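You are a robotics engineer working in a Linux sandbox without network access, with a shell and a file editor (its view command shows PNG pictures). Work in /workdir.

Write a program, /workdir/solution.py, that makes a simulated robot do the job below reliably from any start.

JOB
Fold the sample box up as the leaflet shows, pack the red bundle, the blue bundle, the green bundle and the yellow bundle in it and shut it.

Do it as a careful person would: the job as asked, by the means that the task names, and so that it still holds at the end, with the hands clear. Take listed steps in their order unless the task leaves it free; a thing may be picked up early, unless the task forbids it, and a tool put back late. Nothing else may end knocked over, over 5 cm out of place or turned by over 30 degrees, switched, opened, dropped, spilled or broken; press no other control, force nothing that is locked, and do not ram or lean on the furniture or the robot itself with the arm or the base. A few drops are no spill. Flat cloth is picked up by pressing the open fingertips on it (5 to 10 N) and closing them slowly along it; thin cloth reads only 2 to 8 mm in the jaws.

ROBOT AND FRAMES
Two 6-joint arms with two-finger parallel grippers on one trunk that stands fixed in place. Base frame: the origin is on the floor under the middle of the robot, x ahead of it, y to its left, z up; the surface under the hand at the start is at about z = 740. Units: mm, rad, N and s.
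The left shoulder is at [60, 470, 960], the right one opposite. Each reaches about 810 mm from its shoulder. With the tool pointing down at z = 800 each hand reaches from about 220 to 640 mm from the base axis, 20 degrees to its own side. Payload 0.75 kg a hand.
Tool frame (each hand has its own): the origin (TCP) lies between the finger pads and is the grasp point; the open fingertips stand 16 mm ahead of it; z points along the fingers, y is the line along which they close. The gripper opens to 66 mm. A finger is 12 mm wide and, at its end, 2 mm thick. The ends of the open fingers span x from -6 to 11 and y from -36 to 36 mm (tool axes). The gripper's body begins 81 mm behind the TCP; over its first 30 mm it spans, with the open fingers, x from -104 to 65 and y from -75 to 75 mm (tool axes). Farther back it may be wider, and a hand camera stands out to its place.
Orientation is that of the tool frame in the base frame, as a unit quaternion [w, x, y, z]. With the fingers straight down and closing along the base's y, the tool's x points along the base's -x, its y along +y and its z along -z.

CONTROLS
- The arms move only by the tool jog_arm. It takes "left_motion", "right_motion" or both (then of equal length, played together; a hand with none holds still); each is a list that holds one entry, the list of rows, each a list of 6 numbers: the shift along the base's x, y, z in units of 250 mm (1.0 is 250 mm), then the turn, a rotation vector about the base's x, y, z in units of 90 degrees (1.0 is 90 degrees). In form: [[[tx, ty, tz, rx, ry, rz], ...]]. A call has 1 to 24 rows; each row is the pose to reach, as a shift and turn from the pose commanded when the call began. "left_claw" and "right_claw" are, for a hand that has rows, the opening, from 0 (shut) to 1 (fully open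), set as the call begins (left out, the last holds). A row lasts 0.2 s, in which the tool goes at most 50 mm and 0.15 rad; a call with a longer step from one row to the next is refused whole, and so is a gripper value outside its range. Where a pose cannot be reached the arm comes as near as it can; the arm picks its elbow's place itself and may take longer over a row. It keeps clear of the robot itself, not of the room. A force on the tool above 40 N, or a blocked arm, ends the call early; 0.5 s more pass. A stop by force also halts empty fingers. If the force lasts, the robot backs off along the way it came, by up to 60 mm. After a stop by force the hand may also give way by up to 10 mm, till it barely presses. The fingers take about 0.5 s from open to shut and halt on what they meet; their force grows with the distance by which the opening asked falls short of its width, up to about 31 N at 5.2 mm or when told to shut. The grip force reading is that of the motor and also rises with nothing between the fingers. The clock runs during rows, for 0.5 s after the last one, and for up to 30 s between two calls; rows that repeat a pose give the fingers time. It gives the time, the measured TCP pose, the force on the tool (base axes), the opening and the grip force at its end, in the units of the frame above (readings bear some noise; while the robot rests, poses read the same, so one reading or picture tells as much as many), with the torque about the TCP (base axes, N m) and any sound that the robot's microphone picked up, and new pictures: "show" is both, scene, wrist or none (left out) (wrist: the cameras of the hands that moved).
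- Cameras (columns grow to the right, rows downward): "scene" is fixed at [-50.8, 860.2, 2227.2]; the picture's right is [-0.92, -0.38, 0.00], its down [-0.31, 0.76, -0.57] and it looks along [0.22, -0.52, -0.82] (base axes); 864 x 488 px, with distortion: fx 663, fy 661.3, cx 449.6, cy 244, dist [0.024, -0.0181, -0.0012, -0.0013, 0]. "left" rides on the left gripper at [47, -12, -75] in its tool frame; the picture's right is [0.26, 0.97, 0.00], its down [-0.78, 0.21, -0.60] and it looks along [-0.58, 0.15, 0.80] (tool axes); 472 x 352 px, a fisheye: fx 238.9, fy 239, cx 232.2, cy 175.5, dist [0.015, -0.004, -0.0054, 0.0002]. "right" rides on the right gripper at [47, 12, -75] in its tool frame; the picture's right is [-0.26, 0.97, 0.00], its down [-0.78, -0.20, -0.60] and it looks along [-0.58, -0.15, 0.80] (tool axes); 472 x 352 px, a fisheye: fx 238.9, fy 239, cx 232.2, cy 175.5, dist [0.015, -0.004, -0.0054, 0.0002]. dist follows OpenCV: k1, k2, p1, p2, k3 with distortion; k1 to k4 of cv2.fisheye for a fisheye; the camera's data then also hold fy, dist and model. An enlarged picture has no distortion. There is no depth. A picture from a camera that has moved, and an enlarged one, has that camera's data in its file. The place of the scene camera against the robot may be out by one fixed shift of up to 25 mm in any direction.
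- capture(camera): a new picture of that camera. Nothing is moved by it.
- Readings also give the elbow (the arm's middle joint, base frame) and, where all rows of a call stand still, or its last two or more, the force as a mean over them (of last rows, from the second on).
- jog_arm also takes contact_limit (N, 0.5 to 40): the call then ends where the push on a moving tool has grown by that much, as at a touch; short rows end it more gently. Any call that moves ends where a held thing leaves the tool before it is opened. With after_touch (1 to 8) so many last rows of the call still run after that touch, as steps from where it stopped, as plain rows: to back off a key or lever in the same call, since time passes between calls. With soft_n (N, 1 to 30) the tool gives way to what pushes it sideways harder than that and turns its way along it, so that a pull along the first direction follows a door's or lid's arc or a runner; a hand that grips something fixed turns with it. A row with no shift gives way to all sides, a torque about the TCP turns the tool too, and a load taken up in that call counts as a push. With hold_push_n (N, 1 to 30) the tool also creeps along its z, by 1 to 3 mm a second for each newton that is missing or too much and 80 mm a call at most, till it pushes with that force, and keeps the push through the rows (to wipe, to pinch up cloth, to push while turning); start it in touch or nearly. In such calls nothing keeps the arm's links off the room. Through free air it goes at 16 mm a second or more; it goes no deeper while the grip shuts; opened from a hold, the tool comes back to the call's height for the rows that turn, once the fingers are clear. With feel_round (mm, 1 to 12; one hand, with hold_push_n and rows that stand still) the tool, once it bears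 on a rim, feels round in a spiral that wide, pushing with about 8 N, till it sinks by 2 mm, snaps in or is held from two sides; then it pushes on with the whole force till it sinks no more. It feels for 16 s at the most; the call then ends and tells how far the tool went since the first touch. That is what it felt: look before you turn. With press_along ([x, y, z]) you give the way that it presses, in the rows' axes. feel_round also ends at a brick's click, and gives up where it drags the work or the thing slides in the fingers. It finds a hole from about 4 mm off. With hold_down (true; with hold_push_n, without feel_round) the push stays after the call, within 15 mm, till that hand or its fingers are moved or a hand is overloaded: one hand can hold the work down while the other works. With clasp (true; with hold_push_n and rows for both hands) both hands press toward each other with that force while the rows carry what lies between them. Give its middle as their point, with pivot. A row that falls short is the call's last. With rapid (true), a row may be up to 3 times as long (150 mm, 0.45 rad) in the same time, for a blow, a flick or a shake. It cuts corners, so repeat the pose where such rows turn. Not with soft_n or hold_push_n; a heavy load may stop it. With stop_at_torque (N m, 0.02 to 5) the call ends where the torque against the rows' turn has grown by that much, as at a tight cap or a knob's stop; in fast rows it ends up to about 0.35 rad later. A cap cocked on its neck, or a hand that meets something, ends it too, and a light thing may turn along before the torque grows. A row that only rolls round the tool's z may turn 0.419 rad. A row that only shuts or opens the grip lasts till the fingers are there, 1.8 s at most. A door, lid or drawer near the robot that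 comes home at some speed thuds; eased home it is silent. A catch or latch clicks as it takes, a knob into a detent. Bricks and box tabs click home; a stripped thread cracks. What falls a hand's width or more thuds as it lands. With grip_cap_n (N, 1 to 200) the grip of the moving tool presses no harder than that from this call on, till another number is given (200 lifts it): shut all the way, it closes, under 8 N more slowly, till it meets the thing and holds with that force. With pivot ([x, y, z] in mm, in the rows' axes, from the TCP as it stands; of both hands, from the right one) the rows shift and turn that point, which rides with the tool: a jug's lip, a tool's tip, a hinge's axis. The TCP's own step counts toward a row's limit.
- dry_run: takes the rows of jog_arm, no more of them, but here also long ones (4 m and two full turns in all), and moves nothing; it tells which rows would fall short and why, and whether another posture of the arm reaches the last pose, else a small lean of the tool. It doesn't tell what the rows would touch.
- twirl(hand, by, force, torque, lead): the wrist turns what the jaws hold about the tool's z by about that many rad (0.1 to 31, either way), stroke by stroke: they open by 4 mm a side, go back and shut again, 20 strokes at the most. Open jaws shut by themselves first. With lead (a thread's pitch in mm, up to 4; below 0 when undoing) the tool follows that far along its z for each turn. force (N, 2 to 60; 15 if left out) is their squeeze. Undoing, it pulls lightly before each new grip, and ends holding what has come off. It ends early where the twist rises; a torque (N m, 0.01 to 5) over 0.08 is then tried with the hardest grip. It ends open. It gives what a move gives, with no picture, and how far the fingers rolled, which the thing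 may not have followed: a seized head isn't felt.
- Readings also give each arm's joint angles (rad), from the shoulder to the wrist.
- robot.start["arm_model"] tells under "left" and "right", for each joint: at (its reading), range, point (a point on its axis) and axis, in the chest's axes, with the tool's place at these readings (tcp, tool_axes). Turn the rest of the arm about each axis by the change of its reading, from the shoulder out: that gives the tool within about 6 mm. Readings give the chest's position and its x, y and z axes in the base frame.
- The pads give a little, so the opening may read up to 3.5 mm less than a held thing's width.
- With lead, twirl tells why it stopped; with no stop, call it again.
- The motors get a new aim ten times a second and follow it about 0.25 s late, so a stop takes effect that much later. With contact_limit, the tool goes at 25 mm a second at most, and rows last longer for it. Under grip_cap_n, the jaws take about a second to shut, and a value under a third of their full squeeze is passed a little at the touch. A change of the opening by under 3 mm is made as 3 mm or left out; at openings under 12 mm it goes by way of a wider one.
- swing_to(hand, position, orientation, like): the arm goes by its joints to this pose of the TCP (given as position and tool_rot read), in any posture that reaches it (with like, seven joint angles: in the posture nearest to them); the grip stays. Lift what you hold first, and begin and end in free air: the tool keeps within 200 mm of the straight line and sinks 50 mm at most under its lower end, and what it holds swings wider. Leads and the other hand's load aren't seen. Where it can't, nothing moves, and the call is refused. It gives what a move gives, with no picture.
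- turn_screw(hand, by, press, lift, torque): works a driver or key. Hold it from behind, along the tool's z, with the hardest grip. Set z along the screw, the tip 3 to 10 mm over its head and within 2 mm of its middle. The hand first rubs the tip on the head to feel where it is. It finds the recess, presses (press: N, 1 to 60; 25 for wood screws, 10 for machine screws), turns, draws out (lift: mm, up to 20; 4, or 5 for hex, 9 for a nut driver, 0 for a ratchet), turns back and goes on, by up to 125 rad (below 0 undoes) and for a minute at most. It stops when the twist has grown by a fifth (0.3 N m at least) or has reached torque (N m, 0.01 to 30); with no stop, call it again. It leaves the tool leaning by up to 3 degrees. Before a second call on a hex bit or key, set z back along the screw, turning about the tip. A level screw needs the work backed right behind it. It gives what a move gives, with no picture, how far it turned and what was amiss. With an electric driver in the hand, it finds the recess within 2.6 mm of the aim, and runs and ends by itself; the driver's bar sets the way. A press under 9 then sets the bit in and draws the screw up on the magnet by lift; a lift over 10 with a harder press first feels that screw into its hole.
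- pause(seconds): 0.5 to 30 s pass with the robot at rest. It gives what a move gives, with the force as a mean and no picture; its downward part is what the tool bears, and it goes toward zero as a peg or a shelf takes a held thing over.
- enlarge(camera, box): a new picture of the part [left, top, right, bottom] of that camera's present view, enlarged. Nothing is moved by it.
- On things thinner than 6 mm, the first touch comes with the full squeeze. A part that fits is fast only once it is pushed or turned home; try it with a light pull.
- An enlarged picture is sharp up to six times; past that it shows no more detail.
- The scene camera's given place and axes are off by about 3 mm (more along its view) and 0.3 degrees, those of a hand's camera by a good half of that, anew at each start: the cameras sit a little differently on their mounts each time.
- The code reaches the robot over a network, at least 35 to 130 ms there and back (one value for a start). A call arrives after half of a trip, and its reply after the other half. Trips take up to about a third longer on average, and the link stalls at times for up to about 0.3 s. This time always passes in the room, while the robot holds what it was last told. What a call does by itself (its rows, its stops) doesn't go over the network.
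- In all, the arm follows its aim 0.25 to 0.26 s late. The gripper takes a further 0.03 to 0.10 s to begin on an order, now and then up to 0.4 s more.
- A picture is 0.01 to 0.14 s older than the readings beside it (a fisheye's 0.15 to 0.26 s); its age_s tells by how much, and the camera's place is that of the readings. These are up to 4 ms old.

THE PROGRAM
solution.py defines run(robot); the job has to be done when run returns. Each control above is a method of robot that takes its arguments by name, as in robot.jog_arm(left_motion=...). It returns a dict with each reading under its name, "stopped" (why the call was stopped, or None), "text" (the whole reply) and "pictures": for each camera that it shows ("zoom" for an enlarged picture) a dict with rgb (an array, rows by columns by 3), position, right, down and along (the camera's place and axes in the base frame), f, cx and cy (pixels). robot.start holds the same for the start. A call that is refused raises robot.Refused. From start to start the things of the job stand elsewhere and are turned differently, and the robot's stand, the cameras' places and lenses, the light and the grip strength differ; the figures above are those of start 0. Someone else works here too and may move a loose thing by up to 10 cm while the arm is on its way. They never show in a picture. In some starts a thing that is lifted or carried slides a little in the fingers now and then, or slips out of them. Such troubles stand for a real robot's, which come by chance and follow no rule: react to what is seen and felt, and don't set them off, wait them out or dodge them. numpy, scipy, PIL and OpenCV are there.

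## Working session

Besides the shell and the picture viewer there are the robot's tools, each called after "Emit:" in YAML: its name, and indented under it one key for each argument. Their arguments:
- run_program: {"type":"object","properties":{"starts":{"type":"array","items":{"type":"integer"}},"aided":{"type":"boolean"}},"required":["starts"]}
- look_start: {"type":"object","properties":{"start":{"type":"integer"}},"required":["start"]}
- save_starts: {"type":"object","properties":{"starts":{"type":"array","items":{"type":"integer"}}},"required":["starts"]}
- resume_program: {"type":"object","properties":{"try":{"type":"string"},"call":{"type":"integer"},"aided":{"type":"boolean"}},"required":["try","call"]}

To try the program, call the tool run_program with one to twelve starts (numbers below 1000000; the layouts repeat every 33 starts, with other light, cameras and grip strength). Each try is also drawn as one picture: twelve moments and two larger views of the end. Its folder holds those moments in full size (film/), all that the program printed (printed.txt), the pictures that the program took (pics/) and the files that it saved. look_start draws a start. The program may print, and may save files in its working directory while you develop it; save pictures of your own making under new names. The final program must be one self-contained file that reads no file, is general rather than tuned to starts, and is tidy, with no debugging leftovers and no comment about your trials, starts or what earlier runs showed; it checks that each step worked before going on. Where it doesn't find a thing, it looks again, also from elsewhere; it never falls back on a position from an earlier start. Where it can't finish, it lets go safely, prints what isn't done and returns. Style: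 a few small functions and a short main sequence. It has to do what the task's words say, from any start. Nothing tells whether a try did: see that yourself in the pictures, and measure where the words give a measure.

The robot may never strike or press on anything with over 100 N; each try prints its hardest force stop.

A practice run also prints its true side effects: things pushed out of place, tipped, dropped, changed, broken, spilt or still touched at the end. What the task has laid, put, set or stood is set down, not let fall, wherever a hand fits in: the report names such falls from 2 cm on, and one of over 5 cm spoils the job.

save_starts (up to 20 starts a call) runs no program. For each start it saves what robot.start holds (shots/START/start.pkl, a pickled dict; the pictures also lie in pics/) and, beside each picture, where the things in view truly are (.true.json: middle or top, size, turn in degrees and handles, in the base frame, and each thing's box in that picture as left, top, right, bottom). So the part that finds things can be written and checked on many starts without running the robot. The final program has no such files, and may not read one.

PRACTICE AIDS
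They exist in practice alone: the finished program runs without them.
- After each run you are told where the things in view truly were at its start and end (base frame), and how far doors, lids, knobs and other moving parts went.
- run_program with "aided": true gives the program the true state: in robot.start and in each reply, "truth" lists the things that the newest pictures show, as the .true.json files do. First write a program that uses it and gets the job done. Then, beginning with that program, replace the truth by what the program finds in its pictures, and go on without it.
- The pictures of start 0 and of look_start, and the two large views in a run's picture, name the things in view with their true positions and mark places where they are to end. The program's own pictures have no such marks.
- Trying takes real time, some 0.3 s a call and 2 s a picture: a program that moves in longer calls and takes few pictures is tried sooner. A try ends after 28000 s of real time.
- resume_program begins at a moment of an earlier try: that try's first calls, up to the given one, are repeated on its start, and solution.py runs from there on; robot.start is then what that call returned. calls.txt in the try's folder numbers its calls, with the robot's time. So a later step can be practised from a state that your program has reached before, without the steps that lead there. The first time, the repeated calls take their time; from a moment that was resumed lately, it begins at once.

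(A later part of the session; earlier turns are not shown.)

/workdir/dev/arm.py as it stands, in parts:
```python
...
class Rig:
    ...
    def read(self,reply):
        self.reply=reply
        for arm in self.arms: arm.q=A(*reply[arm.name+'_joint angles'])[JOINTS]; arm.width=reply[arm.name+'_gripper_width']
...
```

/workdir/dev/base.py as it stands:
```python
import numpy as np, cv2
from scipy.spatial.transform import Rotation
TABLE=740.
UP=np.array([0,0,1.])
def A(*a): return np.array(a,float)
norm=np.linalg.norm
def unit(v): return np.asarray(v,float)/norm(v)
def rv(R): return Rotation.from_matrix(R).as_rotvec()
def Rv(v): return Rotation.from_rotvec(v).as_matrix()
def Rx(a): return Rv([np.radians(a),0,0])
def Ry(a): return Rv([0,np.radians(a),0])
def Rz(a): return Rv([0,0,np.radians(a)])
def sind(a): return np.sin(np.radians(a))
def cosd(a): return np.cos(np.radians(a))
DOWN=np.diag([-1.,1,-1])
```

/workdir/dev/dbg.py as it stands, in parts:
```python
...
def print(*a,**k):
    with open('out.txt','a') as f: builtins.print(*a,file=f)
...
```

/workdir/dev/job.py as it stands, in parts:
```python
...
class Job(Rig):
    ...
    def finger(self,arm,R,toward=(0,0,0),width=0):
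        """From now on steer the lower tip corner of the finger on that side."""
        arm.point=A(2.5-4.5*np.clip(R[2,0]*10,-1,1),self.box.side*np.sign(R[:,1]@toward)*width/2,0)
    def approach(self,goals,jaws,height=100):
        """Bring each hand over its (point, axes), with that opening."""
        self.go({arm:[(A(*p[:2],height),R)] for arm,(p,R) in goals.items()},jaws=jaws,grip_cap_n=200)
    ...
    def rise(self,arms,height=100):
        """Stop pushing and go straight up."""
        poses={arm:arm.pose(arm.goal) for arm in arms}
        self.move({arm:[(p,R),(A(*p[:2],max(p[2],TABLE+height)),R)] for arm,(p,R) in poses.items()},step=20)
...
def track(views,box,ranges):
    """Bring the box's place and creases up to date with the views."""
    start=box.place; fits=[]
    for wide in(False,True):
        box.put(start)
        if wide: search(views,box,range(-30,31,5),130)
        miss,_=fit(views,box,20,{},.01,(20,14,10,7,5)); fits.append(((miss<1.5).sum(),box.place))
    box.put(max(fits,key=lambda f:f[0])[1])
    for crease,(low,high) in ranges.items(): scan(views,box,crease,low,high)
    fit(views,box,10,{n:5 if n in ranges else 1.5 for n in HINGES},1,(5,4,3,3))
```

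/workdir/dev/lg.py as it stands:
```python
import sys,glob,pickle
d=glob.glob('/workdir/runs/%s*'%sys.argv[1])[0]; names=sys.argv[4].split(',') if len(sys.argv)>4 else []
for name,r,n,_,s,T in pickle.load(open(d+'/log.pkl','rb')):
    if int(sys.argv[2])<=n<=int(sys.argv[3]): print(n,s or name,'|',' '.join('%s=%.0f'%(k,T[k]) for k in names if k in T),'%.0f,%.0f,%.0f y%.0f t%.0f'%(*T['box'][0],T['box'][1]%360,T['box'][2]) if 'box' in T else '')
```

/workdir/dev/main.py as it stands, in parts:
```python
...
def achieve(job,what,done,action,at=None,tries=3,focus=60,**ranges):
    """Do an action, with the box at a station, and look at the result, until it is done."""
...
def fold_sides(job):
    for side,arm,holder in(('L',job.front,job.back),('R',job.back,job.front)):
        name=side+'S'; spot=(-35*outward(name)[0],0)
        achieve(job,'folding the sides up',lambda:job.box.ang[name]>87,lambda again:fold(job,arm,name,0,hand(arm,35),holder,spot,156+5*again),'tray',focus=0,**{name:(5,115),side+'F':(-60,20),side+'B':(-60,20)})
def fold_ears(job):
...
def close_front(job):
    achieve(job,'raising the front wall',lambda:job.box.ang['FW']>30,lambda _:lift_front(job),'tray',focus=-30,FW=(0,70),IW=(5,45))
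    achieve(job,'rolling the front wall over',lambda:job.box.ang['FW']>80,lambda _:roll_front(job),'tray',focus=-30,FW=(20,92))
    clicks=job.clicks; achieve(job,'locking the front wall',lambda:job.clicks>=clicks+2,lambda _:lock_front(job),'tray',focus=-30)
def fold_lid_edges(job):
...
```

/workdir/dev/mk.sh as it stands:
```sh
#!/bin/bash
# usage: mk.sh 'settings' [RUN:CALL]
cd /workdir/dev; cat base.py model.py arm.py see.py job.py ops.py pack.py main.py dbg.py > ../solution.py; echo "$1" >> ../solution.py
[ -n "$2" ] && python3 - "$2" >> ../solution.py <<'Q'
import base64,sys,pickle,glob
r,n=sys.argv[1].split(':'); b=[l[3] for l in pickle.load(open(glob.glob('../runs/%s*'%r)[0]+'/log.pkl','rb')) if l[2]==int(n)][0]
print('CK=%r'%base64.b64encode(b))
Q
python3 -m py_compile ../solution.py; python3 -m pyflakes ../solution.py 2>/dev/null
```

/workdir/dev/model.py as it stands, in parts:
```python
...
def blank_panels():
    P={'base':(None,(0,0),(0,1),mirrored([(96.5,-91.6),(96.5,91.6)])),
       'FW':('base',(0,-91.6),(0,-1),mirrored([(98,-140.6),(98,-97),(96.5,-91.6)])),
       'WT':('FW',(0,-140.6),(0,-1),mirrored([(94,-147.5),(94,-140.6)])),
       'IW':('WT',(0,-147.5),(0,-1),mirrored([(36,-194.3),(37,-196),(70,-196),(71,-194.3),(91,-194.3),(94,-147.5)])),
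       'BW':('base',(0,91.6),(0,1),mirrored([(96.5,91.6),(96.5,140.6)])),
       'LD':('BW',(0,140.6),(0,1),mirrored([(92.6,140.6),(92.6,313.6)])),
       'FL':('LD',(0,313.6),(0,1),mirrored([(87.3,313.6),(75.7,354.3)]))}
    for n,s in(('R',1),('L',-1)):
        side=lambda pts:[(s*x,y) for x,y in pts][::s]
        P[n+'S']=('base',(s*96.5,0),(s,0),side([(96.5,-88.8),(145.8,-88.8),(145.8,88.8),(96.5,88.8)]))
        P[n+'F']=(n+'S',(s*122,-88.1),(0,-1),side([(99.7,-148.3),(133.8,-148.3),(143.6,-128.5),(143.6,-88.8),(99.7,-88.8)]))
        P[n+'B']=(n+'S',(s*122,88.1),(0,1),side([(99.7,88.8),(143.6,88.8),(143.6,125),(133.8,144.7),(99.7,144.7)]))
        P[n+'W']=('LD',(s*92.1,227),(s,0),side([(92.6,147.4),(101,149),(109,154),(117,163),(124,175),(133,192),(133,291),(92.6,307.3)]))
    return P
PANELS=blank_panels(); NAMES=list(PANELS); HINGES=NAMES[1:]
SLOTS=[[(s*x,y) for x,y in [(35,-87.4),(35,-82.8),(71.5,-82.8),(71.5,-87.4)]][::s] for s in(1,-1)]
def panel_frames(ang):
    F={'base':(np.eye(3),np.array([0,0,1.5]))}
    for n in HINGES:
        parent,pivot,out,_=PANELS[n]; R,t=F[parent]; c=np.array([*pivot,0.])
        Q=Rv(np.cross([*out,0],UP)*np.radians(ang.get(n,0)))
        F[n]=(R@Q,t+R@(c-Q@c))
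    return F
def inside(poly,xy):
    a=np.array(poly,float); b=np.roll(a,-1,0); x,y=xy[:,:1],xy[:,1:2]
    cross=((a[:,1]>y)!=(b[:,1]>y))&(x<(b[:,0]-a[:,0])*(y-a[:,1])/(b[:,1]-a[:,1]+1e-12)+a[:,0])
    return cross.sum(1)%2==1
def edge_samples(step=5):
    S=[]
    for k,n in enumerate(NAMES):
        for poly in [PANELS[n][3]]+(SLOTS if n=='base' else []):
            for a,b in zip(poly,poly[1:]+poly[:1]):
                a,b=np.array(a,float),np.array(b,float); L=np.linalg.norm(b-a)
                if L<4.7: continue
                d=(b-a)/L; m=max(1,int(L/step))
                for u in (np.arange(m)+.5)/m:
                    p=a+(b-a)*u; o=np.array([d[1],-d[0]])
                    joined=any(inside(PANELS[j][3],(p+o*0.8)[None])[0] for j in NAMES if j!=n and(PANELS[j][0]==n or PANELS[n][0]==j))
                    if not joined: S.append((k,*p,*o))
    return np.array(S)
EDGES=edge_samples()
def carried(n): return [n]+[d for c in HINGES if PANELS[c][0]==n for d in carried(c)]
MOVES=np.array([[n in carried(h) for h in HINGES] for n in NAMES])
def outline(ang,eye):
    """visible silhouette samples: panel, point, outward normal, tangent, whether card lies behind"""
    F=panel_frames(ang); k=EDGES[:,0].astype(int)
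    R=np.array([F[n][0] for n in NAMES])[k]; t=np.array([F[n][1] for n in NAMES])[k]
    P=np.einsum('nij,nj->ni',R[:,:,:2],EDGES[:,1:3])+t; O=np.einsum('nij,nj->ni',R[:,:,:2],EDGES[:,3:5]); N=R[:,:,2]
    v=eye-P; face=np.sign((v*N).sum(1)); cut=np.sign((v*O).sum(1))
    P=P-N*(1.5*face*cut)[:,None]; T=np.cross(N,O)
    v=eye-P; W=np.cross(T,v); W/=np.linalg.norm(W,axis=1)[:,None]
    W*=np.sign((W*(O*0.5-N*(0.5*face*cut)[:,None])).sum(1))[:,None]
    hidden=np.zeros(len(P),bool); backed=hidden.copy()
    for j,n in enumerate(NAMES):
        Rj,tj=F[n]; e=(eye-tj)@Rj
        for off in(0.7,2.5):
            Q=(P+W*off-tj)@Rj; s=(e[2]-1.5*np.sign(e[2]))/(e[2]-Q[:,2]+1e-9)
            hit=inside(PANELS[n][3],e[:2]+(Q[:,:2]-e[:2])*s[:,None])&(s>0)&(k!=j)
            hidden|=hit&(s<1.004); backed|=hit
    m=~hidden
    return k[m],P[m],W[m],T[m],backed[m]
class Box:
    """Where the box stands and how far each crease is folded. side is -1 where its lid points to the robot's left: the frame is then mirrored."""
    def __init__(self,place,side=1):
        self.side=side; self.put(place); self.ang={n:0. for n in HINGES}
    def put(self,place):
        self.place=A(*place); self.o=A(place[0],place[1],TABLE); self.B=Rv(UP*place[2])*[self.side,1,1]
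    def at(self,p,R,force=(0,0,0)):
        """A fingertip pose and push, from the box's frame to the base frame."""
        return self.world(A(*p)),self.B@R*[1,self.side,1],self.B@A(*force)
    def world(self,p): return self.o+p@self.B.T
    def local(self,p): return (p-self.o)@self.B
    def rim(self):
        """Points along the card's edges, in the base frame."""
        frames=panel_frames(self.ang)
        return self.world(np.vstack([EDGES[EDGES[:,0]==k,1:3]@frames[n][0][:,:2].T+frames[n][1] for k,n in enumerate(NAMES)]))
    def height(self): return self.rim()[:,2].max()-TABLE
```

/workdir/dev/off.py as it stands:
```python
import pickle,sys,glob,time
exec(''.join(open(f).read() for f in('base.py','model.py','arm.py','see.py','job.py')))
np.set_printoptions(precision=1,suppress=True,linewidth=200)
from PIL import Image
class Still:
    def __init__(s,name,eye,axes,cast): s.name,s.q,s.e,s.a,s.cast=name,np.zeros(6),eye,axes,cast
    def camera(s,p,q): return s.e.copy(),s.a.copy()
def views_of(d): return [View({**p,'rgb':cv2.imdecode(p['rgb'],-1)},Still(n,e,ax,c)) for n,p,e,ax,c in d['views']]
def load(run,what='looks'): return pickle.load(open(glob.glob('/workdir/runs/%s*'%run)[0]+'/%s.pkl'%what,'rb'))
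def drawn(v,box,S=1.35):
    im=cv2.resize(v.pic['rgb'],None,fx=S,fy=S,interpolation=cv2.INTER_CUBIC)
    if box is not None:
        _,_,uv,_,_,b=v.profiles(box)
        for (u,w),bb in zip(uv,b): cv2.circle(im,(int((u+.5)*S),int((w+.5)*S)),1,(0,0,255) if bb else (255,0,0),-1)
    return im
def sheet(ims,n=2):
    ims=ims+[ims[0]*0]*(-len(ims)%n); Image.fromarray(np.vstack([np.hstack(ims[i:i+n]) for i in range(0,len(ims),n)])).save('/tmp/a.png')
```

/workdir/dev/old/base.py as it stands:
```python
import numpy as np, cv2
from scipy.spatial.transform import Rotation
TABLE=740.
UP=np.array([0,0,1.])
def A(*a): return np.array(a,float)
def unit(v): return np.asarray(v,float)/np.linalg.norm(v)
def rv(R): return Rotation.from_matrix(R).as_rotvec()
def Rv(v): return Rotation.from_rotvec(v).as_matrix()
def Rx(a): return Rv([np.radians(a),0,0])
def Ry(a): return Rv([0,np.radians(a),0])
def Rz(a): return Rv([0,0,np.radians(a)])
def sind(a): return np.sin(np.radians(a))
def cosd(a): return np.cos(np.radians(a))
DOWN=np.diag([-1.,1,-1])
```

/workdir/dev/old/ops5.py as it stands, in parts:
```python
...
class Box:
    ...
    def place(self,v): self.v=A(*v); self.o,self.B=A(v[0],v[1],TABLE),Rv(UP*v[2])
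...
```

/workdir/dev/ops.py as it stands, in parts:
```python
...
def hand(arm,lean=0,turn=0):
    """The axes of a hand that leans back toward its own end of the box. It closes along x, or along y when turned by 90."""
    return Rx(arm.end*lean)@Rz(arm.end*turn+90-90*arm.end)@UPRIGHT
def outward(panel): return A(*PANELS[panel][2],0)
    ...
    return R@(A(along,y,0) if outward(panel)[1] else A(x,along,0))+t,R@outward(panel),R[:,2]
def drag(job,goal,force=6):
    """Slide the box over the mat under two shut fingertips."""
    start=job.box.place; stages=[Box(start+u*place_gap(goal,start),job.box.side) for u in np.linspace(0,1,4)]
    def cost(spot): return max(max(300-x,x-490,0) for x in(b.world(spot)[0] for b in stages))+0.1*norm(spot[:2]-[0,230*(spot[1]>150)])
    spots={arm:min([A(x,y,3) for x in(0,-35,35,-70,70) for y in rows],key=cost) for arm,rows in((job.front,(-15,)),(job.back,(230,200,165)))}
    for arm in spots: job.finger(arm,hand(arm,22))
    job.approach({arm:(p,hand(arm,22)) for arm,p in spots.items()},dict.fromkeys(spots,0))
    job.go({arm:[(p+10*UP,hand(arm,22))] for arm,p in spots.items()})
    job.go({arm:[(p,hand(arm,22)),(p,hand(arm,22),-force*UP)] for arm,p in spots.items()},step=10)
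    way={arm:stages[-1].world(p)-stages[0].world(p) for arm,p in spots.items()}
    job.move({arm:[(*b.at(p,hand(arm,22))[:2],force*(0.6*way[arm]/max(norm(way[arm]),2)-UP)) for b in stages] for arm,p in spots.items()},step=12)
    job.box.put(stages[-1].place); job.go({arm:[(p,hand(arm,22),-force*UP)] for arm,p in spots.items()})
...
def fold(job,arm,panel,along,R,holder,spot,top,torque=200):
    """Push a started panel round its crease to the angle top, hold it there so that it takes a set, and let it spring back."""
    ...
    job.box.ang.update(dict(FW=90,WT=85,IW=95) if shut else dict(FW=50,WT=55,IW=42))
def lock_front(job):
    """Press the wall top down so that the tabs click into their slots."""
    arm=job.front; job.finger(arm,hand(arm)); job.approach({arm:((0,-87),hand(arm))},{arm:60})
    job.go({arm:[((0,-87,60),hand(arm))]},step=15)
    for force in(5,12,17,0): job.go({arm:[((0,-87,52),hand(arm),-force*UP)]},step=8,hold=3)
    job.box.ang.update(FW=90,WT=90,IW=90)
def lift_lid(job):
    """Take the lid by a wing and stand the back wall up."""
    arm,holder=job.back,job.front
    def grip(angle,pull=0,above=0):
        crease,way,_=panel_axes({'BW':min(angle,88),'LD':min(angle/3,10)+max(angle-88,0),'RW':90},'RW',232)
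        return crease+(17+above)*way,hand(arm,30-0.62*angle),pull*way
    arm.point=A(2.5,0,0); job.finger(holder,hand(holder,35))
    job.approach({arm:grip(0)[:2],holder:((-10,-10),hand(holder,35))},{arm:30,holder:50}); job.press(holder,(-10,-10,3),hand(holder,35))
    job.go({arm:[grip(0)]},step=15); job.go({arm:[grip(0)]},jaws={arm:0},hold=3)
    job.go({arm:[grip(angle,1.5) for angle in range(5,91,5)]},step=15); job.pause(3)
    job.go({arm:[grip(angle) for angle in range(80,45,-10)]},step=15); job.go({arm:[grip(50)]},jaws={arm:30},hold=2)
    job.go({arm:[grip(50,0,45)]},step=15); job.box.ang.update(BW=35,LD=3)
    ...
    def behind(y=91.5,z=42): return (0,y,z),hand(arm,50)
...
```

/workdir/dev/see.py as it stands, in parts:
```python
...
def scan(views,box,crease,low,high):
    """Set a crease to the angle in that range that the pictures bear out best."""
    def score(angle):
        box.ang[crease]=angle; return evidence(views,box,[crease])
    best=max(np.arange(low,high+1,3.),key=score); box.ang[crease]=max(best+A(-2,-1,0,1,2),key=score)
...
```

```bash
cd /workdir/dev && python3 - <<'E'
import re
def sub(f,a,b,n=1):
    s=open(f).read(); assert s.count(a)>=1,(f,a); open(f,'w').write(s.replace(a,b) if n==0 else s.replace(a,b,n))
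s=open('model.py').read()
i=s.index('def edge_samples'); j=s.index('def carried')
s=s[:i]+'''def edge_samples(step=5):
    """Points along the panels' edges: panel, x, y, outward normal, and the panel that it hangs from there, or -1 at a cut edge."""
    samples=[]
    for k,name in enumerate(NAMES):
        parent,_,_,shape=PANELS[name]; children=[child for child in HINGES if PANELS[child][0]==name]
        for corners in [shape]+SLOTS*(parent is None):
            for a,b in zip(A(*corners),np.roll(corners,-1,0)):
                count=int(norm(b-a)/step+0.06); out=unit(b-a)[::-1]*[1,-1]
                for p in a+np.outer(np.arange(count)+.5,b-a)/max(count,1):
                    def meets(other): return other and inside(PANELS[other][3],(p+out*0.8)[None])[0]
                    if not any(map(meets,children)): samples.append((k,*p,*out,NAMES.index(parent) if meets(parent) else -1))
    return A(*samples)
EDGES=edge_samples()
'''+s[j:]
i=s.index('def outline'); j=s.index('class Box')
s=s[:i]+'''def dots(a,b): return (a*b).sum(-1,keepdims=True)
def outline(ang,eye):
    """The box's contours as seen from an eye: panel, point, outward normal, tangent, and whether card lies behind."""
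    frames=panel_frames(ang); axes,origins=(A(*part) for part in zip(*[frames[n] for n in NAMES])); panel,parent=EDGES[:,[0,5]].astype(int).T
    def spatial(k,xy): return np.einsum('nij,nj->ni',axes[k,:,:2],xy)
    P=spatial(panel,EDGES[:,1:3])+origins[panel]; out=spatial(panel,EDGES[:,3:5]); normal=axes[panel,:,2]; tangent=np.cross(normal,out)
    across=np.cross(tangent,eye-P); across*=np.sign(dots(across,out))/norm(across,axis=1,keepdims=True)
    hidden=(parent>=0)&(dots(across,spatial(parent,EDGES[:,3:5]))[:,0]>-0.1); backed=np.zeros(len(P),bool)
    P=P+1.5*np.where(parent[:,None]<0,normal*np.sign(dots(across,normal)),across)
    for k,name in enumerate(NAMES):
        start=(eye-origins[k])@axes[k]
        for margin in(0.7,2.5):
            way=(P+across*margin-origins[k])@axes[k]-start; reach=(1.5*np.sign(start[2])-start[2])/(way[:,2]+1e-9)
            hit=inside(PANELS[name][3],start[:2]+way[:,:2]*reach[:,None])&(reach>0)&(panel!=k)
            hidden|=hit&(reach<1.004); backed|=hit
    return [x[~hidden] for x in(panel,P,across,tangent,backed)]
'''+s[j:]
open('model.py','w').write(s)
sub('model.py','(37,-196),(70,-196)','(37,-197),(70,-197)')
# lock
s=open('ops.py').read(); i=s.index('def lock_front'); j=s.index('def lift_lid')
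s=s[:i]+'''def lock_front(job,squeeze):
    """Stroke the double wall downward so that its tabs click into their slots, then press the wall top flat."""
    arm=job.front
    def go(x,z,R,down=0,**options): job.go({arm:[((x,-87.5,z),R,-down*UP)]},**options)
    R=hand(arm,0,90); job.finger(arm,R); job.approach({arm:((-25,-87.5),R)},{arm:34})
    go(-25,26,R,step=15); go(-25,26,R,jaws={arm:0},grip_cap_n=squeeze,hold=6)
    for z,down in((24,8),(20,14),(14,squeeze+8),(10,0)): go(-25,z,R,down,step=4,hold=1)
    go(-25,10,R,jaws={arm:25},hold=3); job.rise([arm],80)
    R=hand(arm); job.finger(arm,R); job.approach({arm:((0,-87.5),R)},{arm:60},80); go(0,60,R,step=15)
    for down in(5,12,17,0): go(0,52,R,down,step=8,hold=3)
    job.box.ang.update(FW=90,WT=90,IW=90)
'''+s[j:]
open('ops.py','w').write(s)
sub('main.py',"""    achieve(job,'rolling the front wall over',""","""    clicks=job.clicks; achieve(job,'rolling the front wall over',""")
sub('main.py',"""    clicks=job.clicks; achieve(job,'locking the front wall',lambda:job.clicks>=clicks+2,lambda _:lock_front(job),'tray',focus=-30)""","""    job.box.ang['WT']=70; achieve(job,'locking the front wall',lambda:job.clicks>=clicks+2 and job.box.ang['WT']>80,lambda again:lock_front(job,9+4*again),'tray',focus=-30)""")
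sub('ops.py','def drag(job,goal,force=6)','def drag(job,goal,force=12)')
E
python3 lg.py 060_start23 17 22; python3 lg.py 060_start23 41 46
cat > t1.py <<'E'
exec(open('off.py').read())
for run in sys.argv[1:]:
  for d in load(run):
    if not d['ranges'] and d['n']<230: continue
    box=Box(d['before'][0],d['side']); box.ang=dict(d['before'][1]); T=d['truth']
    for s in 'LR':
        if s+'S' in d['ranges'] and s+'F' in d['ranges']: box.ang.update({s+'F':-33,s+'B':-33})
    t0=time.time(); track(views_of(d),box,d['ranges'])
    print(d['n'],'d(%.1f,%.1f,%.1f)'%(*(box.place[:2]-T['box'][0][:2]),(np.degrees(box.place[2])-T['box'][1]+180)%360-180),*['%s=%.0f/%.0f'%(n,box.ang[n],T[n]) for n in HINGES if n in T and(n in d['ranges'] or abs(T[n]-box.ang[n])>6)],'%.1fs'%(time.time()-t0))
E
python3 t1.py 060_start0 060_start28
```

```text
17 l 1.6,-17.8,99.1 e 1.6,-2.8,-0.9 F 12,-4,1 w0  r -0.2,229.2,99.5 e -0.2,-0.8,-0.5 F -4,-9,-4 w0   |  402,55,741 y159 t0
18 l 1.3,-16.1,12.4 e 1.3,-1.1,-0.6 F -3,1,3 w0  r 1.5,230.3,12.6 e 1.5,0.3,-0.4 F -0,-3,4 w0   |  402,55,741 y159 t0
19 l -0.5,-16.5,4.1 e -0.5,-1.5,1.1 F 6,-2,14 w0  r 1.2,230.1,4.0 e 1.2,0.1,1.0 F -0,6,20 w0   |  402,55,741 y159 t0
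20 l 33.4,-2.4,4.8 e 1.2,-3.8,1.8 F -11,-1,5 w0  r -57.0,226.0,3.9 e 3.4,-2.2,0.9 F 11,7,15 w0   |  391,55,741 y171 t0
21 l -0.1,-18.6,4.2 e -0.1,-3.6,1.2 F -7,6,3 w0  r 2.3,226.8,3.5 e 2.3,-3.2,0.5 F 7,3,17 w0   |  391,55,741 y171 t0
22 l 0.2,-9.1,92.3 e 0.2,-0.6,-2.7 F -1,-0,-6 w0  r 1.0,224.2,93.3 e 1.0,0.7,-1.7 F 0,0,-6 w0   |  391,55,742 y172 t0
41 l -0.5,-15.1,95.5 e -0.5,-0.1,-4.5 F 10,-7,1 w0  r 0.6,229.8,99.2 e 0.6,-0.2,-0.8 F -7,-8,-4 w0   |  387,54,742 y177 t0
42 l 0.3,-14.9,11.0 e 0.3,0.1,-2.0 F -1,1,4 w0  r 1.7,233.0,12.2 e 1.7,3.0,-0.8 F -0,-0,4 w0   |  387,54,742 y177 t0
43 l -0.7,-15.6,4.5 e -0.7,-0.6,1.5 F 4,-2,15 w0  r 1.3,231.6,3.6 e 1.3,1.6,0.6 F 5,5,18 w0   |  387,54,741 y177 t0
44 l 12.8,-14.1,4.3 e -3.2,-3.3,1.3 F -12,2,5 w0  r 1.7,232.8,3.8 e 1.7,-0.9,0.8 F 7,1,14 w0   |  384,53,741 y178 t0
45 l -4.0,-17.3,5.2 e -4.0,-2.3,2.2 F -8,6,4 w0  r 1.5,228.7,3.4 e 1.5,-1.3,0.4 F 5,5,17 w0   |  384,53,741 y178 t0
46 l 1.1,-8.3,93.5 e 1.1,0.2,-1.5 F 0,-1,-6 w0  r -0.5,224.6,94.4 e -0.5,1.0,-0.6 F 1,-0,-6 w0   |  384,53,742 y178 t0
52 d(3.8,1.4,-0.3) LS=18/18 LW=12/12 1.3s
76 d(2.9,1.3,-0.2) RS=20/19 RW=16/17 1.3s
92 d(3.4,1.2,-0.2) IW=3/5 FL=19/20 1.2s
108 d(3.3,1.2,-0.6) IW=21/21 FL=19/20 1.1s
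131 d(2.9,1.0,-0.5) LS=93/94 LF=-40/-41 LB=-40/-41 2.4s
154 d(3.2,1.2,0.2) RS=89/90 RF=-25/-26 RB=-25/-26 2.3s
172 d(3.5,1.9,-0.3) LF=87/84 1.7s
190 d(3.1,1.8,-0.4) RF=86/86 1.7s
208 d(3.2,1.7,-0.1) LB=83/86 1.7s
226 d(3.5,1.6,-0.2) RB=84/89 1.7s
239 d(3.7,1.7,-0.1) FW=45/46 IW=24/22 RB=89/82 1.4s
262 d(3.7,1.3,-0.2) FW=90/90 WT=85/70 IW=95/108 1.0s
271 d(3.7,1.8,-0.2) WT=90/70 IW=90/108 0.5s
280 d(3.8,1.8,-0.2) WT=90/70 IW=90/107 0.5s
289 d(3.9,2.0,-0.2) WT=90/70 IW=90/106 0.5s
56 d(3.4,2.4,-0.1) LS=17/16 LW=13/12 1.1s
80 d(2.9,2.4,-0.4) RS=18/16 RW=19/19 1.2s
96 d(3.0,1.6,-0.4) IW=15/17 FL=19/19 1.1s
120 d(2.7,0.9,-0.3) LS=92/93 LF=-37/-38 LB=-36/-38 2.5s
144 d(2.8,1.0,-0.1) RS=90/90 RF=-28/-28 RB=-26/-28 2.7s
170 d(2.9,0.8,-0.4) LF=86/85 1.8s
188 d(2.7,0.8,-0.4) RF=82/86 1.7s
206 d(2.2,1.0,-0.1) LB=82/85 1.7s
224 d(3.2,1.0,-0.2) RB=86/88 1.8s
237 d(3.3,1.3,-0.5) FW=46/46 IW=21/18 RB=88/75 1.7s
260 d(3.0,1.1,-0.1) FW=90/90 WT=85/70 IW=95/108 1.2s
269 d(2.9,0.9,-0.2) WT=90/70 IW=90/108 0.6s
278 d(3.0,0.9,-0.2) WT=90/70 IW=90/107 0.6s
287 d(3.1,1.0,-0.2) WT=90/70 IW=90/107 0.6s
```

```bash
cd /workdir/dev && python3 - <<'E'
def sub(f,a,b,n=1):
    s=open(f).read(); assert s.count(a)>=1,(f,a); open(f,'w').write(s.replace(a,b) if n==0 else s.replace(a,b,n))
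sub('main.py',"""        name=side+'S'; spot=(-35*outward(name)[0],0)
""","""        name=side+'S'; spot=(-35*outward(name)[0],0); job.box.ang.update({side+'F':-33,side+'B':-33})
""")
sub('job.py',"""    for crease,(low,high) in ranges.items(): scan(views,box,crease,low,high)
""","""    for crease in [*ranges,*list(ranges)[:-1]]: scan(views,box,crease,*ranges[crease])
""")
E
grep -n "fold_sides" -A4 main.py | head; ./mk.sh ''
```

```text
33:def fold_sides(job):
34-    for side,arm,holder in(('L',job.front,job.back),('R',job.back,job.front)):
35-        name=side+'S'; spot=(-35*outward(name)[0],0); job.box.ang.update({side+'F':-33,side+'B':-33})
36-        achieve(job,'folding the sides up',lambda:job.box.ang[name]>87,lambda again:fold(job,arm,name,0,hand(arm,35),holder,spot,156+5*again),'tray',focus=0,**{name:(5,115),side+'F':(-60,20),side+'B':(-60,20)})
37-def fold_ears(job):
--
68:STEPS=[Job.begin,clear_bundles,start_creases,fold_sides,fold_ears,close_front,fold_lid_edges,raise_back,pack,shut]
```

```bash
cd /workdir/dev && python3 - <<'E'
s=open('main.py').read(); i=s.index('def fold_sides'); j=s.index('def fold_ears')
s=s[:i]+'''def fold_sides(job):
    """Stand both side walls up; the mat bends their ears outward on the way."""
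    for side,ears,arm,holder in(('LS',('LF','LB'),job.front,job.back),('RS',('RF','RB'),job.back,job.front)):
        def fold_side(again):
            fold(job,arm,side,0,hand(arm,35),holder,(-35*outward(side)[0],0),156+5*again); job.box.ang.update(dict.fromkeys(ears,-33))
        achieve(job,'folding the sides up',lambda:job.box.ang[side]>87,fold_side,'tray',focus=0,**{side:(5,115)},**dict.fromkeys(ears,(-60,20)))
'''+s[j:]
open('main.py','w').write(s)
E
./mk.sh ''
```

```text
(no output)
```

Emit:
run_program:
  starts: [0,23,28]
  aided: true

```text
start 0: the program ran to its end; ended at 774 s after 366 calls; force stops 1, the hardest at 40 N; side effects: none; picture: runs/062_start0/film.png
truly, at the start (base frame, mm): sample box middle [393.0, -12.0, 741.0], turned -179.0 degrees; bundle middle [324.0, 312.0, 752.0], turned -68.0 degrees; sample box inside top [393.0, -14.0, 743.0], turned -179.0 degrees; bundle middle [404.0, 286.0, 752.0], turned 99.0 degrees; bundle middle [435.0, -564.0, 752.0], turned 33.0 degrees; bundle middle [312.0, -465.0, 752.0], turned -85.0 degrees; sample box right side middle [271.0, -15.0, 741.0], turned to 0.0 degrees (shut 90.0, open 0.0); sample box right front ear middle [269.0, 102.0, 741.0], turned to -0.0 degrees (shut 90.0, open 0.0); sample box right back ear middle [274.0, -131.0, 741.0], turned to 0.0 degrees (shut 90.0, open 0.0); sample box right lid wing middle [287.0, -246.0, 741.0], turned to 0.0 degrees (shut 90.0, open 0.0); sample box back wall middle [395.0, -129.0, 741.0], turned to -0.0 degrees (shut 90.0, open 0.0); sample box front wall middle [390.0, 104.0, 741.0], turned to -0.0 degrees (shut 90.0, open 0.0); sample box lid middle [398.0, -240.0, 741.0], turned to 0.0 degrees (shut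 90.0, open 0.0); sample box wall top middle [389.0, 132.0, 741.0], turned to -0.0 degrees (shut 90.0, open 0.0); sample box inner wall middle [388.0, 159.0, 741.0], turned to 0.0 degrees (shut 90.0, open 0.0); sample box lid flap middle [401.0, -346.0, 741.0], turned to 0.0 degrees (shut 90.0, open 0.0)
truly, at the end (base frame, mm): sample box middle [386.0, 20.0, 741.0], turned -179.0 degrees; bundle middle [324.0, 312.0, 752.0], turned -68.0 degrees; sample box inside top [386.0, 18.0, 743.0], turned -179.0 degrees; bundle middle [468.0, 316.0, 752.0], turned -179.0 degrees; bundle middle [435.0, -564.0, 752.0], turned 33.0 degrees; bundle middle [312.0, -465.0, 752.0], turned -85.0 degrees; sample box wall top middle [384.0, 109.0, 791.0], turned to 76.8 degrees (shut 90.0, open 0.0); sample box right back ear middle [318.0, -76.0, 767.0], turned to 77.7 degrees (shut 90.0, open 0.0); sample box inner wall middle [384.0, 105.0, 768.0], turned to 102.2 degrees (shut 90.0, open 0.0); sample box front wall middle [384.0, 112.0, 766.0], turned to 89.6 degrees (shut 90.0, open 0.0); sample box left side middle [483.0, 23.0, 766.0], turned to 90.0 degrees (shut 90.0, open 0.0); sample box right side middle [289.0, 18.0, 766.0], turned to 88.4 degrees (shut 90.0, open 0.0); sample box right front ear middle [316.0, 107.0, 767.0], turned to 89.9 degrees (shut 90.0, open 0.0); sample box left back ear middle [457.0, -69.0, 766.0], turned to 84.9 degrees (shut 90.0, open 0.0); sample box right lid wing middle [299.0, -193.0, 802.0], turned to 88.7 degrees (shut 90.0, open 0.0); sample box back wall middle [389.0, -96.0, 742.0], turned to 2.1 degrees (shut 90.0, open 0.0)
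truly, parts that move: sample box right side turns from 90 (shut) to 0 (open) degrees: 0 at the start, 0 to 155.4 on the way, 88.4 at the end; sample box right front ear turns from 90 (shut) to 0 (open) degrees: -0 at the start, -60.6 to 151.5 on the way, 89.9 at the end; sample box right back ear turns from 90 (shut) to 0 (open) degrees: 0 at the start, -60.6 to 155 on the way, 77.7 at the end; sample box right lid wing turns from 90 (shut) to 0 (open) degrees: 0 at the start, 0 to 158.9 on the way, 88.7 at the end; sample box back wall turns from 90 (shut) to 0 (open) degrees: -0 at the start, -0 to 2.1 on the way, 2.1 at the end; sample box front wall turns from 90 (shut) to 0 (open) degrees: -0 at the start, -0.3 to 90.5 on the way, 89.6 at the end; sample box lid turns from 90 (shut) to 0 (open) degrees: 0 at the start, 0 to 83.7 on the way, 83.7 at the end; sample box wall top turns from 90 (shut) to 0 (open) degrees: -0 at the start, -0.9 to 97 on the way, 76.8 at the end

start 23: the program ran to its end; ended at 1016 s after 457 calls; force stops 0; side effects: none; picture: runs/062_start23/film.png
truly, at the start (base frame, mm): sample box middle [402.0, 55.0, 741.0], turned 159.0 degrees; bundle middle [690.0, 148.0, 752.0], turned 115.0 degrees; sample box inside top [401.0, 53.0, 743.0], turned 159.0 degrees; bundle middle [560.0, 290.0, 752.0], turned 94.0 degrees; bundle middle [342.0, -419.0, 752.0], turned 167.0 degrees; bundle middle [472.0, -479.0, 752.0], turned 178.0 degrees; sample box left lid wing middle [421.0, -201.0, 741.0], turned to 0.0 degrees (shut 90.0, open 0.0); sample box lid middle [319.0, -157.0, 741.0], turned to 0.0 degrees (shut 90.0, open 0.0); sample box lid flap middle [280.0, -256.0, 741.0], turned to 0.0 degrees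 (shut 90.0, open 0.0); sample box left back ear middle [472.0, -97.0, 741.0], turned to 0.0 degrees (shut 90.0, open 0.0); sample box back wall middle [359.0, -53.0, 741.0], turned to -0.0 degrees (shut 90.0, open 0.0); sample box right lid wing middle [214.0, -119.0, 741.0], turned to 0.0 degrees (shut 90.0, open 0.0); sample box right side middle [289.0, 99.0, 741.0], turned to 0.0 degrees (shut 90.0, open 0.0); sample box right front ear middle [332.0, 208.0, 741.0], turned to -0.0 degrees (shut 90.0, open 0.0); sample box front wall middle [445.0, 163.0, 741.0], turned to -0.0 degrees (shut 90.0, open 0.0); sample box right back ear middle [247.0, -9.0, 741.0], turned to 0.0 degrees (shut 90.0, open 0.0)
truly, at the end (base frame, mm): sample box middle [397.0, 48.0, 741.0], turned -179.0 degrees; bundle middle [438.0, 85.0, 755.0], turned -178.0 degrees; sample box inside top [397.0, 47.0, 743.0], turned -179.0 degrees; bundle middle [356.0, 83.0, 755.0], turned -180.0 degrees; bundle middle [436.0, 12.0, 755.0], turned -179.0 degrees; bundle middle [357.0, 13.0, 755.0], turned -179.0 degrees; sample box lid middle [399.0, -62.0, 865.0], turned to 47.5 degrees (shut 90.0, open 0.0); sample box left lid wing middle [489.0, -41.0, 866.0], turned to 96.3 degrees (shut 90.0, open 0.0); sample box lid flap middle [399.0, -31.0, 958.0], turned to 60.6 degrees (shut 90.0, open 0.0); sample box wall top middle [395.0, 137.0, 791.0], turned to 82.4 degrees (shut 90.0, open 0.0); sample box front wall middle [395.0, 140.0, 766.0], turned to 89.5 degrees (shut 90.0, open 0.0); sample box inner wall middle [395.0, 133.0, 767.0], turned to 96.7 degrees (shut 90.0, open 0.0); sample box right lid wing middle [307.0, -45.0, 866.0], turned to 89.6 degrees (shut 90.0, open 0.0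); sample box back wall middle [399.0, -59.0, 761.0], turned to 50.6 degrees (shut 90.0, open 0.0); sample box left back ear middle [468.0, -40.0, 766.0], turned to 87.1 degrees (shut 90.0, open 0.0); sample box right side middle [300.0, 46.0, 766.0], turned to 88.8 degrees (shut 90.0, open 0.0)
truly, parts that move: sample box left lid wing turns from 90 (shut) to 0 (open) degrees: 0 at the start, 0 to 166.2 on the way, 96.3 at the end; sample box lid turns from 90 (shut) to 0 (open) degrees: 0 at the start, 0 to 81.6 on the way, 47.5 at the end; sample box lid flap turns from 90 (shut) to 0 (open) degrees: 0 at the start, 0 to 105.4 on the way, 60.6 at the end; sample box left back ear turns from 90 (shut) to 0 (open) degrees: 0 at the start, -76.7 to 150 on the way, 87.1 at the end; sample box back wall turns from 90 (shut) to 0 (open) degrees: -0 at the start, -0 to 90.5 on the way, 50.6 at the end; sample box right lid wing turns from 90 (shut) to 0 (open) degrees: 0 at the start, 0 to 167.7 on the way, 89.6 at the end; sample box right side turns from 90 (shut) to 0 (open) degrees: 0 at the start, 0 to 156.2 on the way, 88.8 at the end; sample box right front ear turns from 90 (shut) to 0 (open) degrees: -0 at the start, -63.2 to 153.9 on the way, 89.6 at the end

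start 28: the program ran to its end; ended at 707 s after 346 calls; force stops 1, the hardest at 40 N; side effects: none; picture: runs/062_start28/film.png
truly, at the start (base frame, mm): sample box middle [409.0, -71.0, 741.0], turned 31.0 degrees; bundle middle [633.0, 291.0, 752.0], turned 128.0 degrees; sample box inside top [408.0, -69.0, 743.0], turned 31.0 degrees; bundle middle [427.0, 497.0, 752.0], turned 52.0 degrees; bundle middle [392.0, -345.0, 752.0], turned -71.0 degrees; bundle middle [620.0, -361.0, 752.0], turned -169.0 degrees; sample box right lid wing middle [387.0, 184.0, 741.0], turned to 0.0 degrees (shut 90.0, open 0.0); sample box left front ear middle [365.0, -234.0, 741.0], turned to -0.0 degrees (shut 90.0, open 0.0); sample box right back ear middle [454.0, 90.0, 741.0], turned to 0.0 degrees (shut 90.0, open 0.0); sample box front wall middle [468.0, -171.0, 741.0], turned to -0.0 degrees (shut 90.0, open 0.0); sample box left side middle [305.0, -133.0, 741.0], turned to 0.0 degrees (shut 90.0, open 0.0); sample box lid middle [293.0, 125.0, 741.0], turned to -0.0 degrees (shut 90.0, open 0.0); sample box wall top middle [483.0, -195.0, 741.0], turned to -0.0 degrees (shut 90.0, open 0.0); sample box back wall middle [350.0, 29.0, 741.0], turned to -0.0 degrees (shut 90.0, open 0.0); sample box inner wall middle [497.0, -218.0, 741.0], turned to -0.0 degrees (shut 90.0, open 0.0); sample box lid flap middle [239.0, 216.0, 741.0], turned to 0.0 degrees (shut 90.0, open 0.0)
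truly, at the end (base frame, mm): sample box middle [393.0, -25.0, 741.0], turned 1.0 degrees; bundle middle [633.0, 291.0, 752.0], turned 128.0 degrees; sample box inside top [393.0, -24.0, 743.0], turned 1.0 degrees; bundle middle [427.0, 497.0, 752.0], turned 52.0 degrees; bundle middle [392.0, -345.0, 752.0], turned -71.0 degrees; bundle middle [620.0, -361.0, 752.0], turned -169.0 degrees; sample box left back ear middle [320.0, 68.0, 767.0], turned to 75.3 degrees (shut 90.0, open 0.0); sample box wall top middle [395.0, -114.0, 791.0], turned to 78.8 degrees (shut 90.0, open 0.0); sample box inner wall middle [395.0, -110.0, 768.0], turned to 100.2 degrees (shut 90.0, open 0.0); sample box right side middle [489.0, -23.0, 766.0], turned to 90.0 degrees (shut 90.0, open 0.0); sample box front wall middle [395.0, -117.0, 766.0], turned to 89.5 degrees (shut 90.0, open 0.0); sample box left side middle [296.0, -28.0, 766.0], turned to 88.5 degrees (shut 90.0, open 0.0); sample box right back ear middle [460.0, 68.0, 766.0], turned to 82.2 degrees (shut 90.0, open 0.0); sample box left lid wing middle [296.0, 181.0, 803.0], turned to 89.5 degrees (shut 90.0, open 0.0); sample box back wall middle [390.0, 91.0, 741.0], turned to 0.0 degrees (shut 90.0, open 0.0); sample box lid middle [388.0, 190.0, 785.0], turned to 30.3 degrees (shut 90.0, open 0.0)
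truly, parts that move: sample box right lid wing turns from 90 (shut) to 0 (open) degrees: 0 at the start, 0 to 164.7 on the way, 95.5 at the end; sample box left front ear turns from 90 (shut) to 0 (open) degrees: -0 at the start, -68.1 to 153.7 on the way, 89.9 at the end; sample box right back ear turns from 90 (shut) to 0 (open) degrees: 0 at the start, -75.1 to 145.8 on the way, 82.2 at the end; sample box front wall turns from 90 (shut) to 0 (open) degrees: -0 at the start, -0.1 to 90.5 on the way, 89.5 at the end; sample box left side turns from 90 (shut) to 0 (open) degrees: 0 at the start, 0 to 157.7 on the way, 88.5 at the end; sample box lid turns from 90 (shut) to 0 (open) degrees: -0 at the start, -0 to 88.4 on the way, 30.3 at the end; sample box wall top turns from 90 (shut) to 0 (open) degrees: -0 at the start, -0.2 to 97.5 on the way, 78.8 at the end; sample box back wall turns from 90 (shut) to 0 (open) degrees: -0 at the start, -0 to -0 on the way, 0 at the end
```

```bash
cd /workdir/dev && for s in 0 23 28; do echo == $s; awk '/== 5/{p=1} p' ../runs/062_start$s/out.txt | cut -c1-200; done; sed -n 1,22p ../runs/062_start23/out.txt | cut -c1-160
```

```text
== 0
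== 5 close_front call 237 t 508
237 raising the front wall 0
   look 250 402,54,180.5 d(4.1,0.7,0.5) FW=47/47 IW=23/21
250 rolling the front wall over 0
   pinch 22.9 FW=89 WT=92 IW=68 398,55,741 y181 t0
   pinch 25.1 FW=89 WT=93 IW=68 398,55,741 y181 t0
   pinch 8.4 FW=90 WT=71 IW=109 398,55,741 y181 t0
   look 273 402,55,181.2 d(3.7,1.3,0.2) FW=89/90 WT=85/70 IW=95/108 RB=84/74
273 locking the front wall 0
   SOUND 285 ['heard: click, click']
   look 291 401,57,181.3 d(3.9,1.1,0.3) RB=84/74
== 6 fold_lid_edges call 291 t 629
291 moving the box to the lid station 0
   look 299 400,148,180.2 d(3.7,0.8,0.2) RB=84/74
299 folding the wings in 0
   fold LW 12 168 84 6 LW=164 396,146,742 y180 t0
   look 316 402,145,179.6 d(5.5,-1.1,-0.4) RB=84/74 LW=96/96
316 folding the wings in 0
   fold RW 16 162 88 7 RW=159 399,147,742 y180 t0
   look 334 403,146,179.7 d(4.3,-0.9,-0.3) RB=84/74 RW=91/92
334 folding the flap in 0
   fold FL 20 106 154 4 FL=103 399,146,742 y180 t0
   look 349 404,142,179.8 d(5.1,-4.1,-0.2) FL=67/58 RB=84/74
== 7 raise_back call 349 t 741
349 moving the box to the packing station 0
   look 357 392,21,180.4 d(5.0,0.5,0.4) FL=67/58 RB=84/74
357 raising the back wall 0
raising the back wall: stopped in row 20 (right hand): the force on the tool passed its limit at 40 N (the readings are from after the stop); the commanded pose is now the measured one
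FAILED it found no way there; nothing moved FW=90 WT=77 IW=102 RS=88 RF=90 RB=78 RW=89 LS=90 LF=90 LB=85 386,20,741 y181 t0
wall 677 calls 365 t 774
== 23
== 5 close_front call 217 t 456
217 raising the front wall 0
   look 230 408,53,178.8 d(3.0,-0.1,-0.2) FW=46/47 IW=24/18 RB=88/81
230 rolling the front wall over 0
   pinch 23.7 FW=89 WT=90 IW=69 405,55,741 y180 t0
   pinch 21.5 FW=89 WT=85 IW=80 405,55,741 y180 t0
   pinch 8.5 FW=90 WT=71 IW=109 405,55,741 y180 t0
   look 253 408,55,179.4 d(3.1,-0.1,-0.6) FW=89/90 WT=85/70 IW=95/108 RB=88/79 LF=83/90
253 locking the front wall 0
   SOUND 265 ['heard: click, click']
   look 271 407,55,179.3 d(3.3,1.0,-0.7) RB=88/79 LF=83/90
== 6 fold_lid_edges call 271 t 578
271 moving the box to the lid station 0
   look 279 403,147,179.0 d(4.6,-0.4,-1.0) RB=88/79
279 folding the wings in 0
   fold LW 18 165 97 6 LW=166 399,146,742 y180 t0
   look 296 404,145,178.8 d(5.0,-2.4,-1.2) RB=88/79 LW=96/97
296 folding the wings in 0
   fold RW 16 161 110 7 RW=155 403,147,742 y180 t0
   look 314 408,146,178.9 d(4.7,-2.3,-1.1) RB=88/79 RW=89/90
314 moving the box to the lid station 0
   look 322 398,152,179.1 d(4.6,0.4,-0.9) RB=88/79
322 folding the wings in 1
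   fold RW 89 166 177 3 RW=168 393,151,742 y180 t0
   look 336 398,149,179.1 d(5.5,-2.2,-0.9) RB=88/79 RW=99/99
336 folding the flap in 0
   fold FL 19 105 140 4 FL=105 394,150,742 y180 t0
   look 351 399,146,179.1 d(5.3,-4.5,-0.9) FL=66/60 RB=88/79
== 7 raise_back call 351 t 732
351 moving the box to the packing station 0
   look 359 392,19,180.7 d(3.5,-0.3,-1.3) RB=88/79
359 raising the back wall 0
   look 372 392,19,180.7 d(2.9,1.1,-0.3) WT=90/82 IW=90/97 BW=36 LD=2/5 FL=65/54 RW=97/90
== 8 pack call 372 t 778
   seen  r 692,147,115(2,-1,-0)
372 packing the red bundle 0
   seen  r 692,147,115(2,-1,-0)
   seen  r 695,149,117(5,1,2)
   seen  r 517,181,104(6,-1,-1) b 568,283,90(8,-7,-4)
   grip 44.0
   held [-0.7  0.5 -0. ] 44.0
   look 388 391,22,181.0 d(2.1,1.7,-1.0) WT=90/82 IW=90/97 FL=65/54
   seen  r 431,55,2(2,-3,-0) b 568,285,90(8,-5,-4)
   seen  r 431,55,2(2,-3,-0) b 568,285,90(8,-5,-4)
388 packing the blue bundle 0
   seen  r 431,55,2(2,-3,-0) b 568,285,90(8,-5,-4)
   seen 
   seen  b 567,288,93(7,-2,-1) g 337,-420,167(-5,-1,0) r 433,56,2(4,-2,0) y 469,-482,176(-3,-3,-2)
   seen 
   seen  g 337,-421,167(-5,-2,0) r 433,56,2(4,-2,0) b 567,288,93(7,-2,-1) y 469,-482,176(-3,-3,-2)
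   seen  b 567,290,94(7,-0,0)
   grip 44.0
   held [-2.   0.3 -0. ] 44.0
   look 408 392,22,181.1 d(2.7,1.4,-0.9) WT=90/82 IW=90/97 FL=64/54
   seen  r 430,56,0(2,-3,-2) b 352,55,0(5,-1,-1)
   seen  r 430,56,0(2,-3,-2) b 352,55,0(5,-1,-1)
408 packing the green bundle 0
   seen  r 430,56,0(2,-3,-2) b 352,55,0(5,-1,-1)
   seen  g 338,-421,166(-4,-2,-1) y 457,-482,176(-15,-3,-2)
   grip 44.0
   held [-4.2 -1.9  0.2] 44.0
   look 420 392,23,181.2 d(3.5,1.4,-0.8) WT=90/82 IW=90/97 FL=64/54 RF=84/90
   seen  r 430,58,2(1,-1,0) b 353,56,0(5,-1,-1) g 431,-9,2(2,3,0)
   seen  r 430,58,2(1,-1,0) b 353,56,0(5,-1,-1) g 431,-9,2(2,3,0)
420 packing the yellow bundle 0
   seen  r 430,58,2(1,-1,0) b 353,56,0(5,-1,-1) g 431,-9,2(2,3,0)
   seen  y 467,-483,177(-5,-4,-1)
   grip 44.0
   held [-3.1 -1.2  0. ] 44.0
   look 433 392,23,181.2 d(3.4,1.2,-0.8) WT=90/82 IW=90/97 FL=64/54 RF=84/90
   seen  r 430,58,2(1,-1,0) b 354,56,0(6,-1,-1) g 431,-9,2(2,3,0) y 353,-10,2(3,3,0)
== 9 shut call 433 t 961
433 shutting the lid 0
   caged LD=73 FL=54 LW=97 RW=90 390,23,741 y182 t0
   tucked BW=86 LD=82 FL=74 396,17,741 y180 t0
   look 457 400,48,180.3 d(2.8,0.4,-0.7) WT=90/82 IW=90/97 BW=89/51 LD=91/48 FL=85/61
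DONE FW=90 WT=82 IW=97 BW=51 LD=48 FL=61 RF=90 RW=90 LB=87 LW=96 397,48,741 y181 t0
wall 883 calls 457 t 1016
== 28
== 5 close_front call 217 t 446
217 raising the front wall 0
   look 230 398,-43,359.7 d(2.1,1.5,-0.3) FW=47/47 IW=21/19 RB=90/78
230 rolling the front wall over 0
   pinch 25.1 FW=89 WT=90 IW=66 395,-44,741 y359 t0
   pinch 25.4 FW=89 WT=94 IW=66 395,-44,741 y359 t0
   pinch 8.2 FW=90 WT=71 IW=109 395,-44,741 y359 t0
   look 253 397,-43,358.8 d(2.4,1.0,-0.2) FW=88/90 WT=85/70 IW=95/108 RF=83/90 RB=90/72 LF=83/90
253 locking the front wall 0
   SOUND 258 ['heard: click, click']
   look 271 397,-44,358.7 d(2.0,1.1,-0.3) RB=90/72 LF=84/90
== 6 fold_lid_edges call 271 t 565
271 moving the box to the lid station 0
   look 279 400,-147,359.8 d(2.1,1.4,-0.2) RB=90/72
279 folding the wings in 0
   fold LW 13 167 90 6 LW=165 398,-148,742 y0 t0
   look 296 401,-146,0.0 d(3.0,1.8,0.0) RB=90/72 LW=95/96
296 folding the wings in 0
   fold RW 19 163 93 7 RW=157 400,-148,742 y0 t0
   look 314 402,-146,0.1 d(2.4,2.1,0.1) RB=89/72 RW=90/91
314 folding the flap in 0
   fold FL 20 110 233 4 FL=109 400,-148,742 y0 t0
   look 329 403,-145,359.9 d(2.7,2.4,-0.1) FL=65/62 RB=89/72
== 7 raise_back call 329 t 674
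329 moving the box to the packing station 0
   look 337 393,-16,359.8 d(2.1,1.0,-0.2) RB=89/72
337 raising the back wall 0
   CLOSE 343 5
raising the back wall: stopped in row 20 (left hand): the force on the tool passed its limit at 40 N (the readings are from after the stop); the commanded pose is now the measured one
   CLOSE 345 5
FAILED it found no way there; nothing moved FW=90 WT=79 IW=100 RS=88 RF=90 RB=75 RW=90 LS=90 LF=90 LB=82 393,-25,741 y1 t0
wall 631 calls 345 t 707
== 0 begin call 0 t 0
cal 14 88 2.3 [406.   53.4] 157.8 [ 30  -1   0 -72 -58  28  -4  -1  -1   0   0   0] [-30  -7  14  47  13 -12   4   1   0   2   0  -5]
== 1 clear_bundles call 9 t 30
   seen  b 567,288,93(7,-2,-1) g 337,-420,168(-5,-1,1) y 469,-482,176(-3,-3,-2) r 674,178,135(-16,30,20)
   look 16 405,54,157.8 d(3.4,-1.3,-1.2)
== 2 start_creases call 16 t 54
16 moving the box to the far side station 0
   look 24 386,52,173.7 d(3.1,-0.6,-1.3)
24 moving the box to the far side station 1
   look 32 382,52,178.2 d(3.4,-1.1,-0.8)
32 starting the creases 0
   look 48 382,52,178.6 d(3.8,-0.3,-0.4) LS=12/11 LW=19/18
48 moving the box to the tray station 0
   look 56 409,51,179.3 d(3.1,-1.3,-0.7)
56 starting the creases 0
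   look 72 411,49,178.7 d(3.4,-1.6,-0.3) RS=22/19 RW=18/20
72 moving the box to the tray station 0
   look 80 400,50,179.3 d(3.7,-0.8,-0.7)
80 starting the creases 0
   look 96 400,52,179.3 d(3.7,-1.5,-0.7) IW=14/17 FL=20/19
== 3 fold_sides call 96 t 200
96 folding the sides up 0
```

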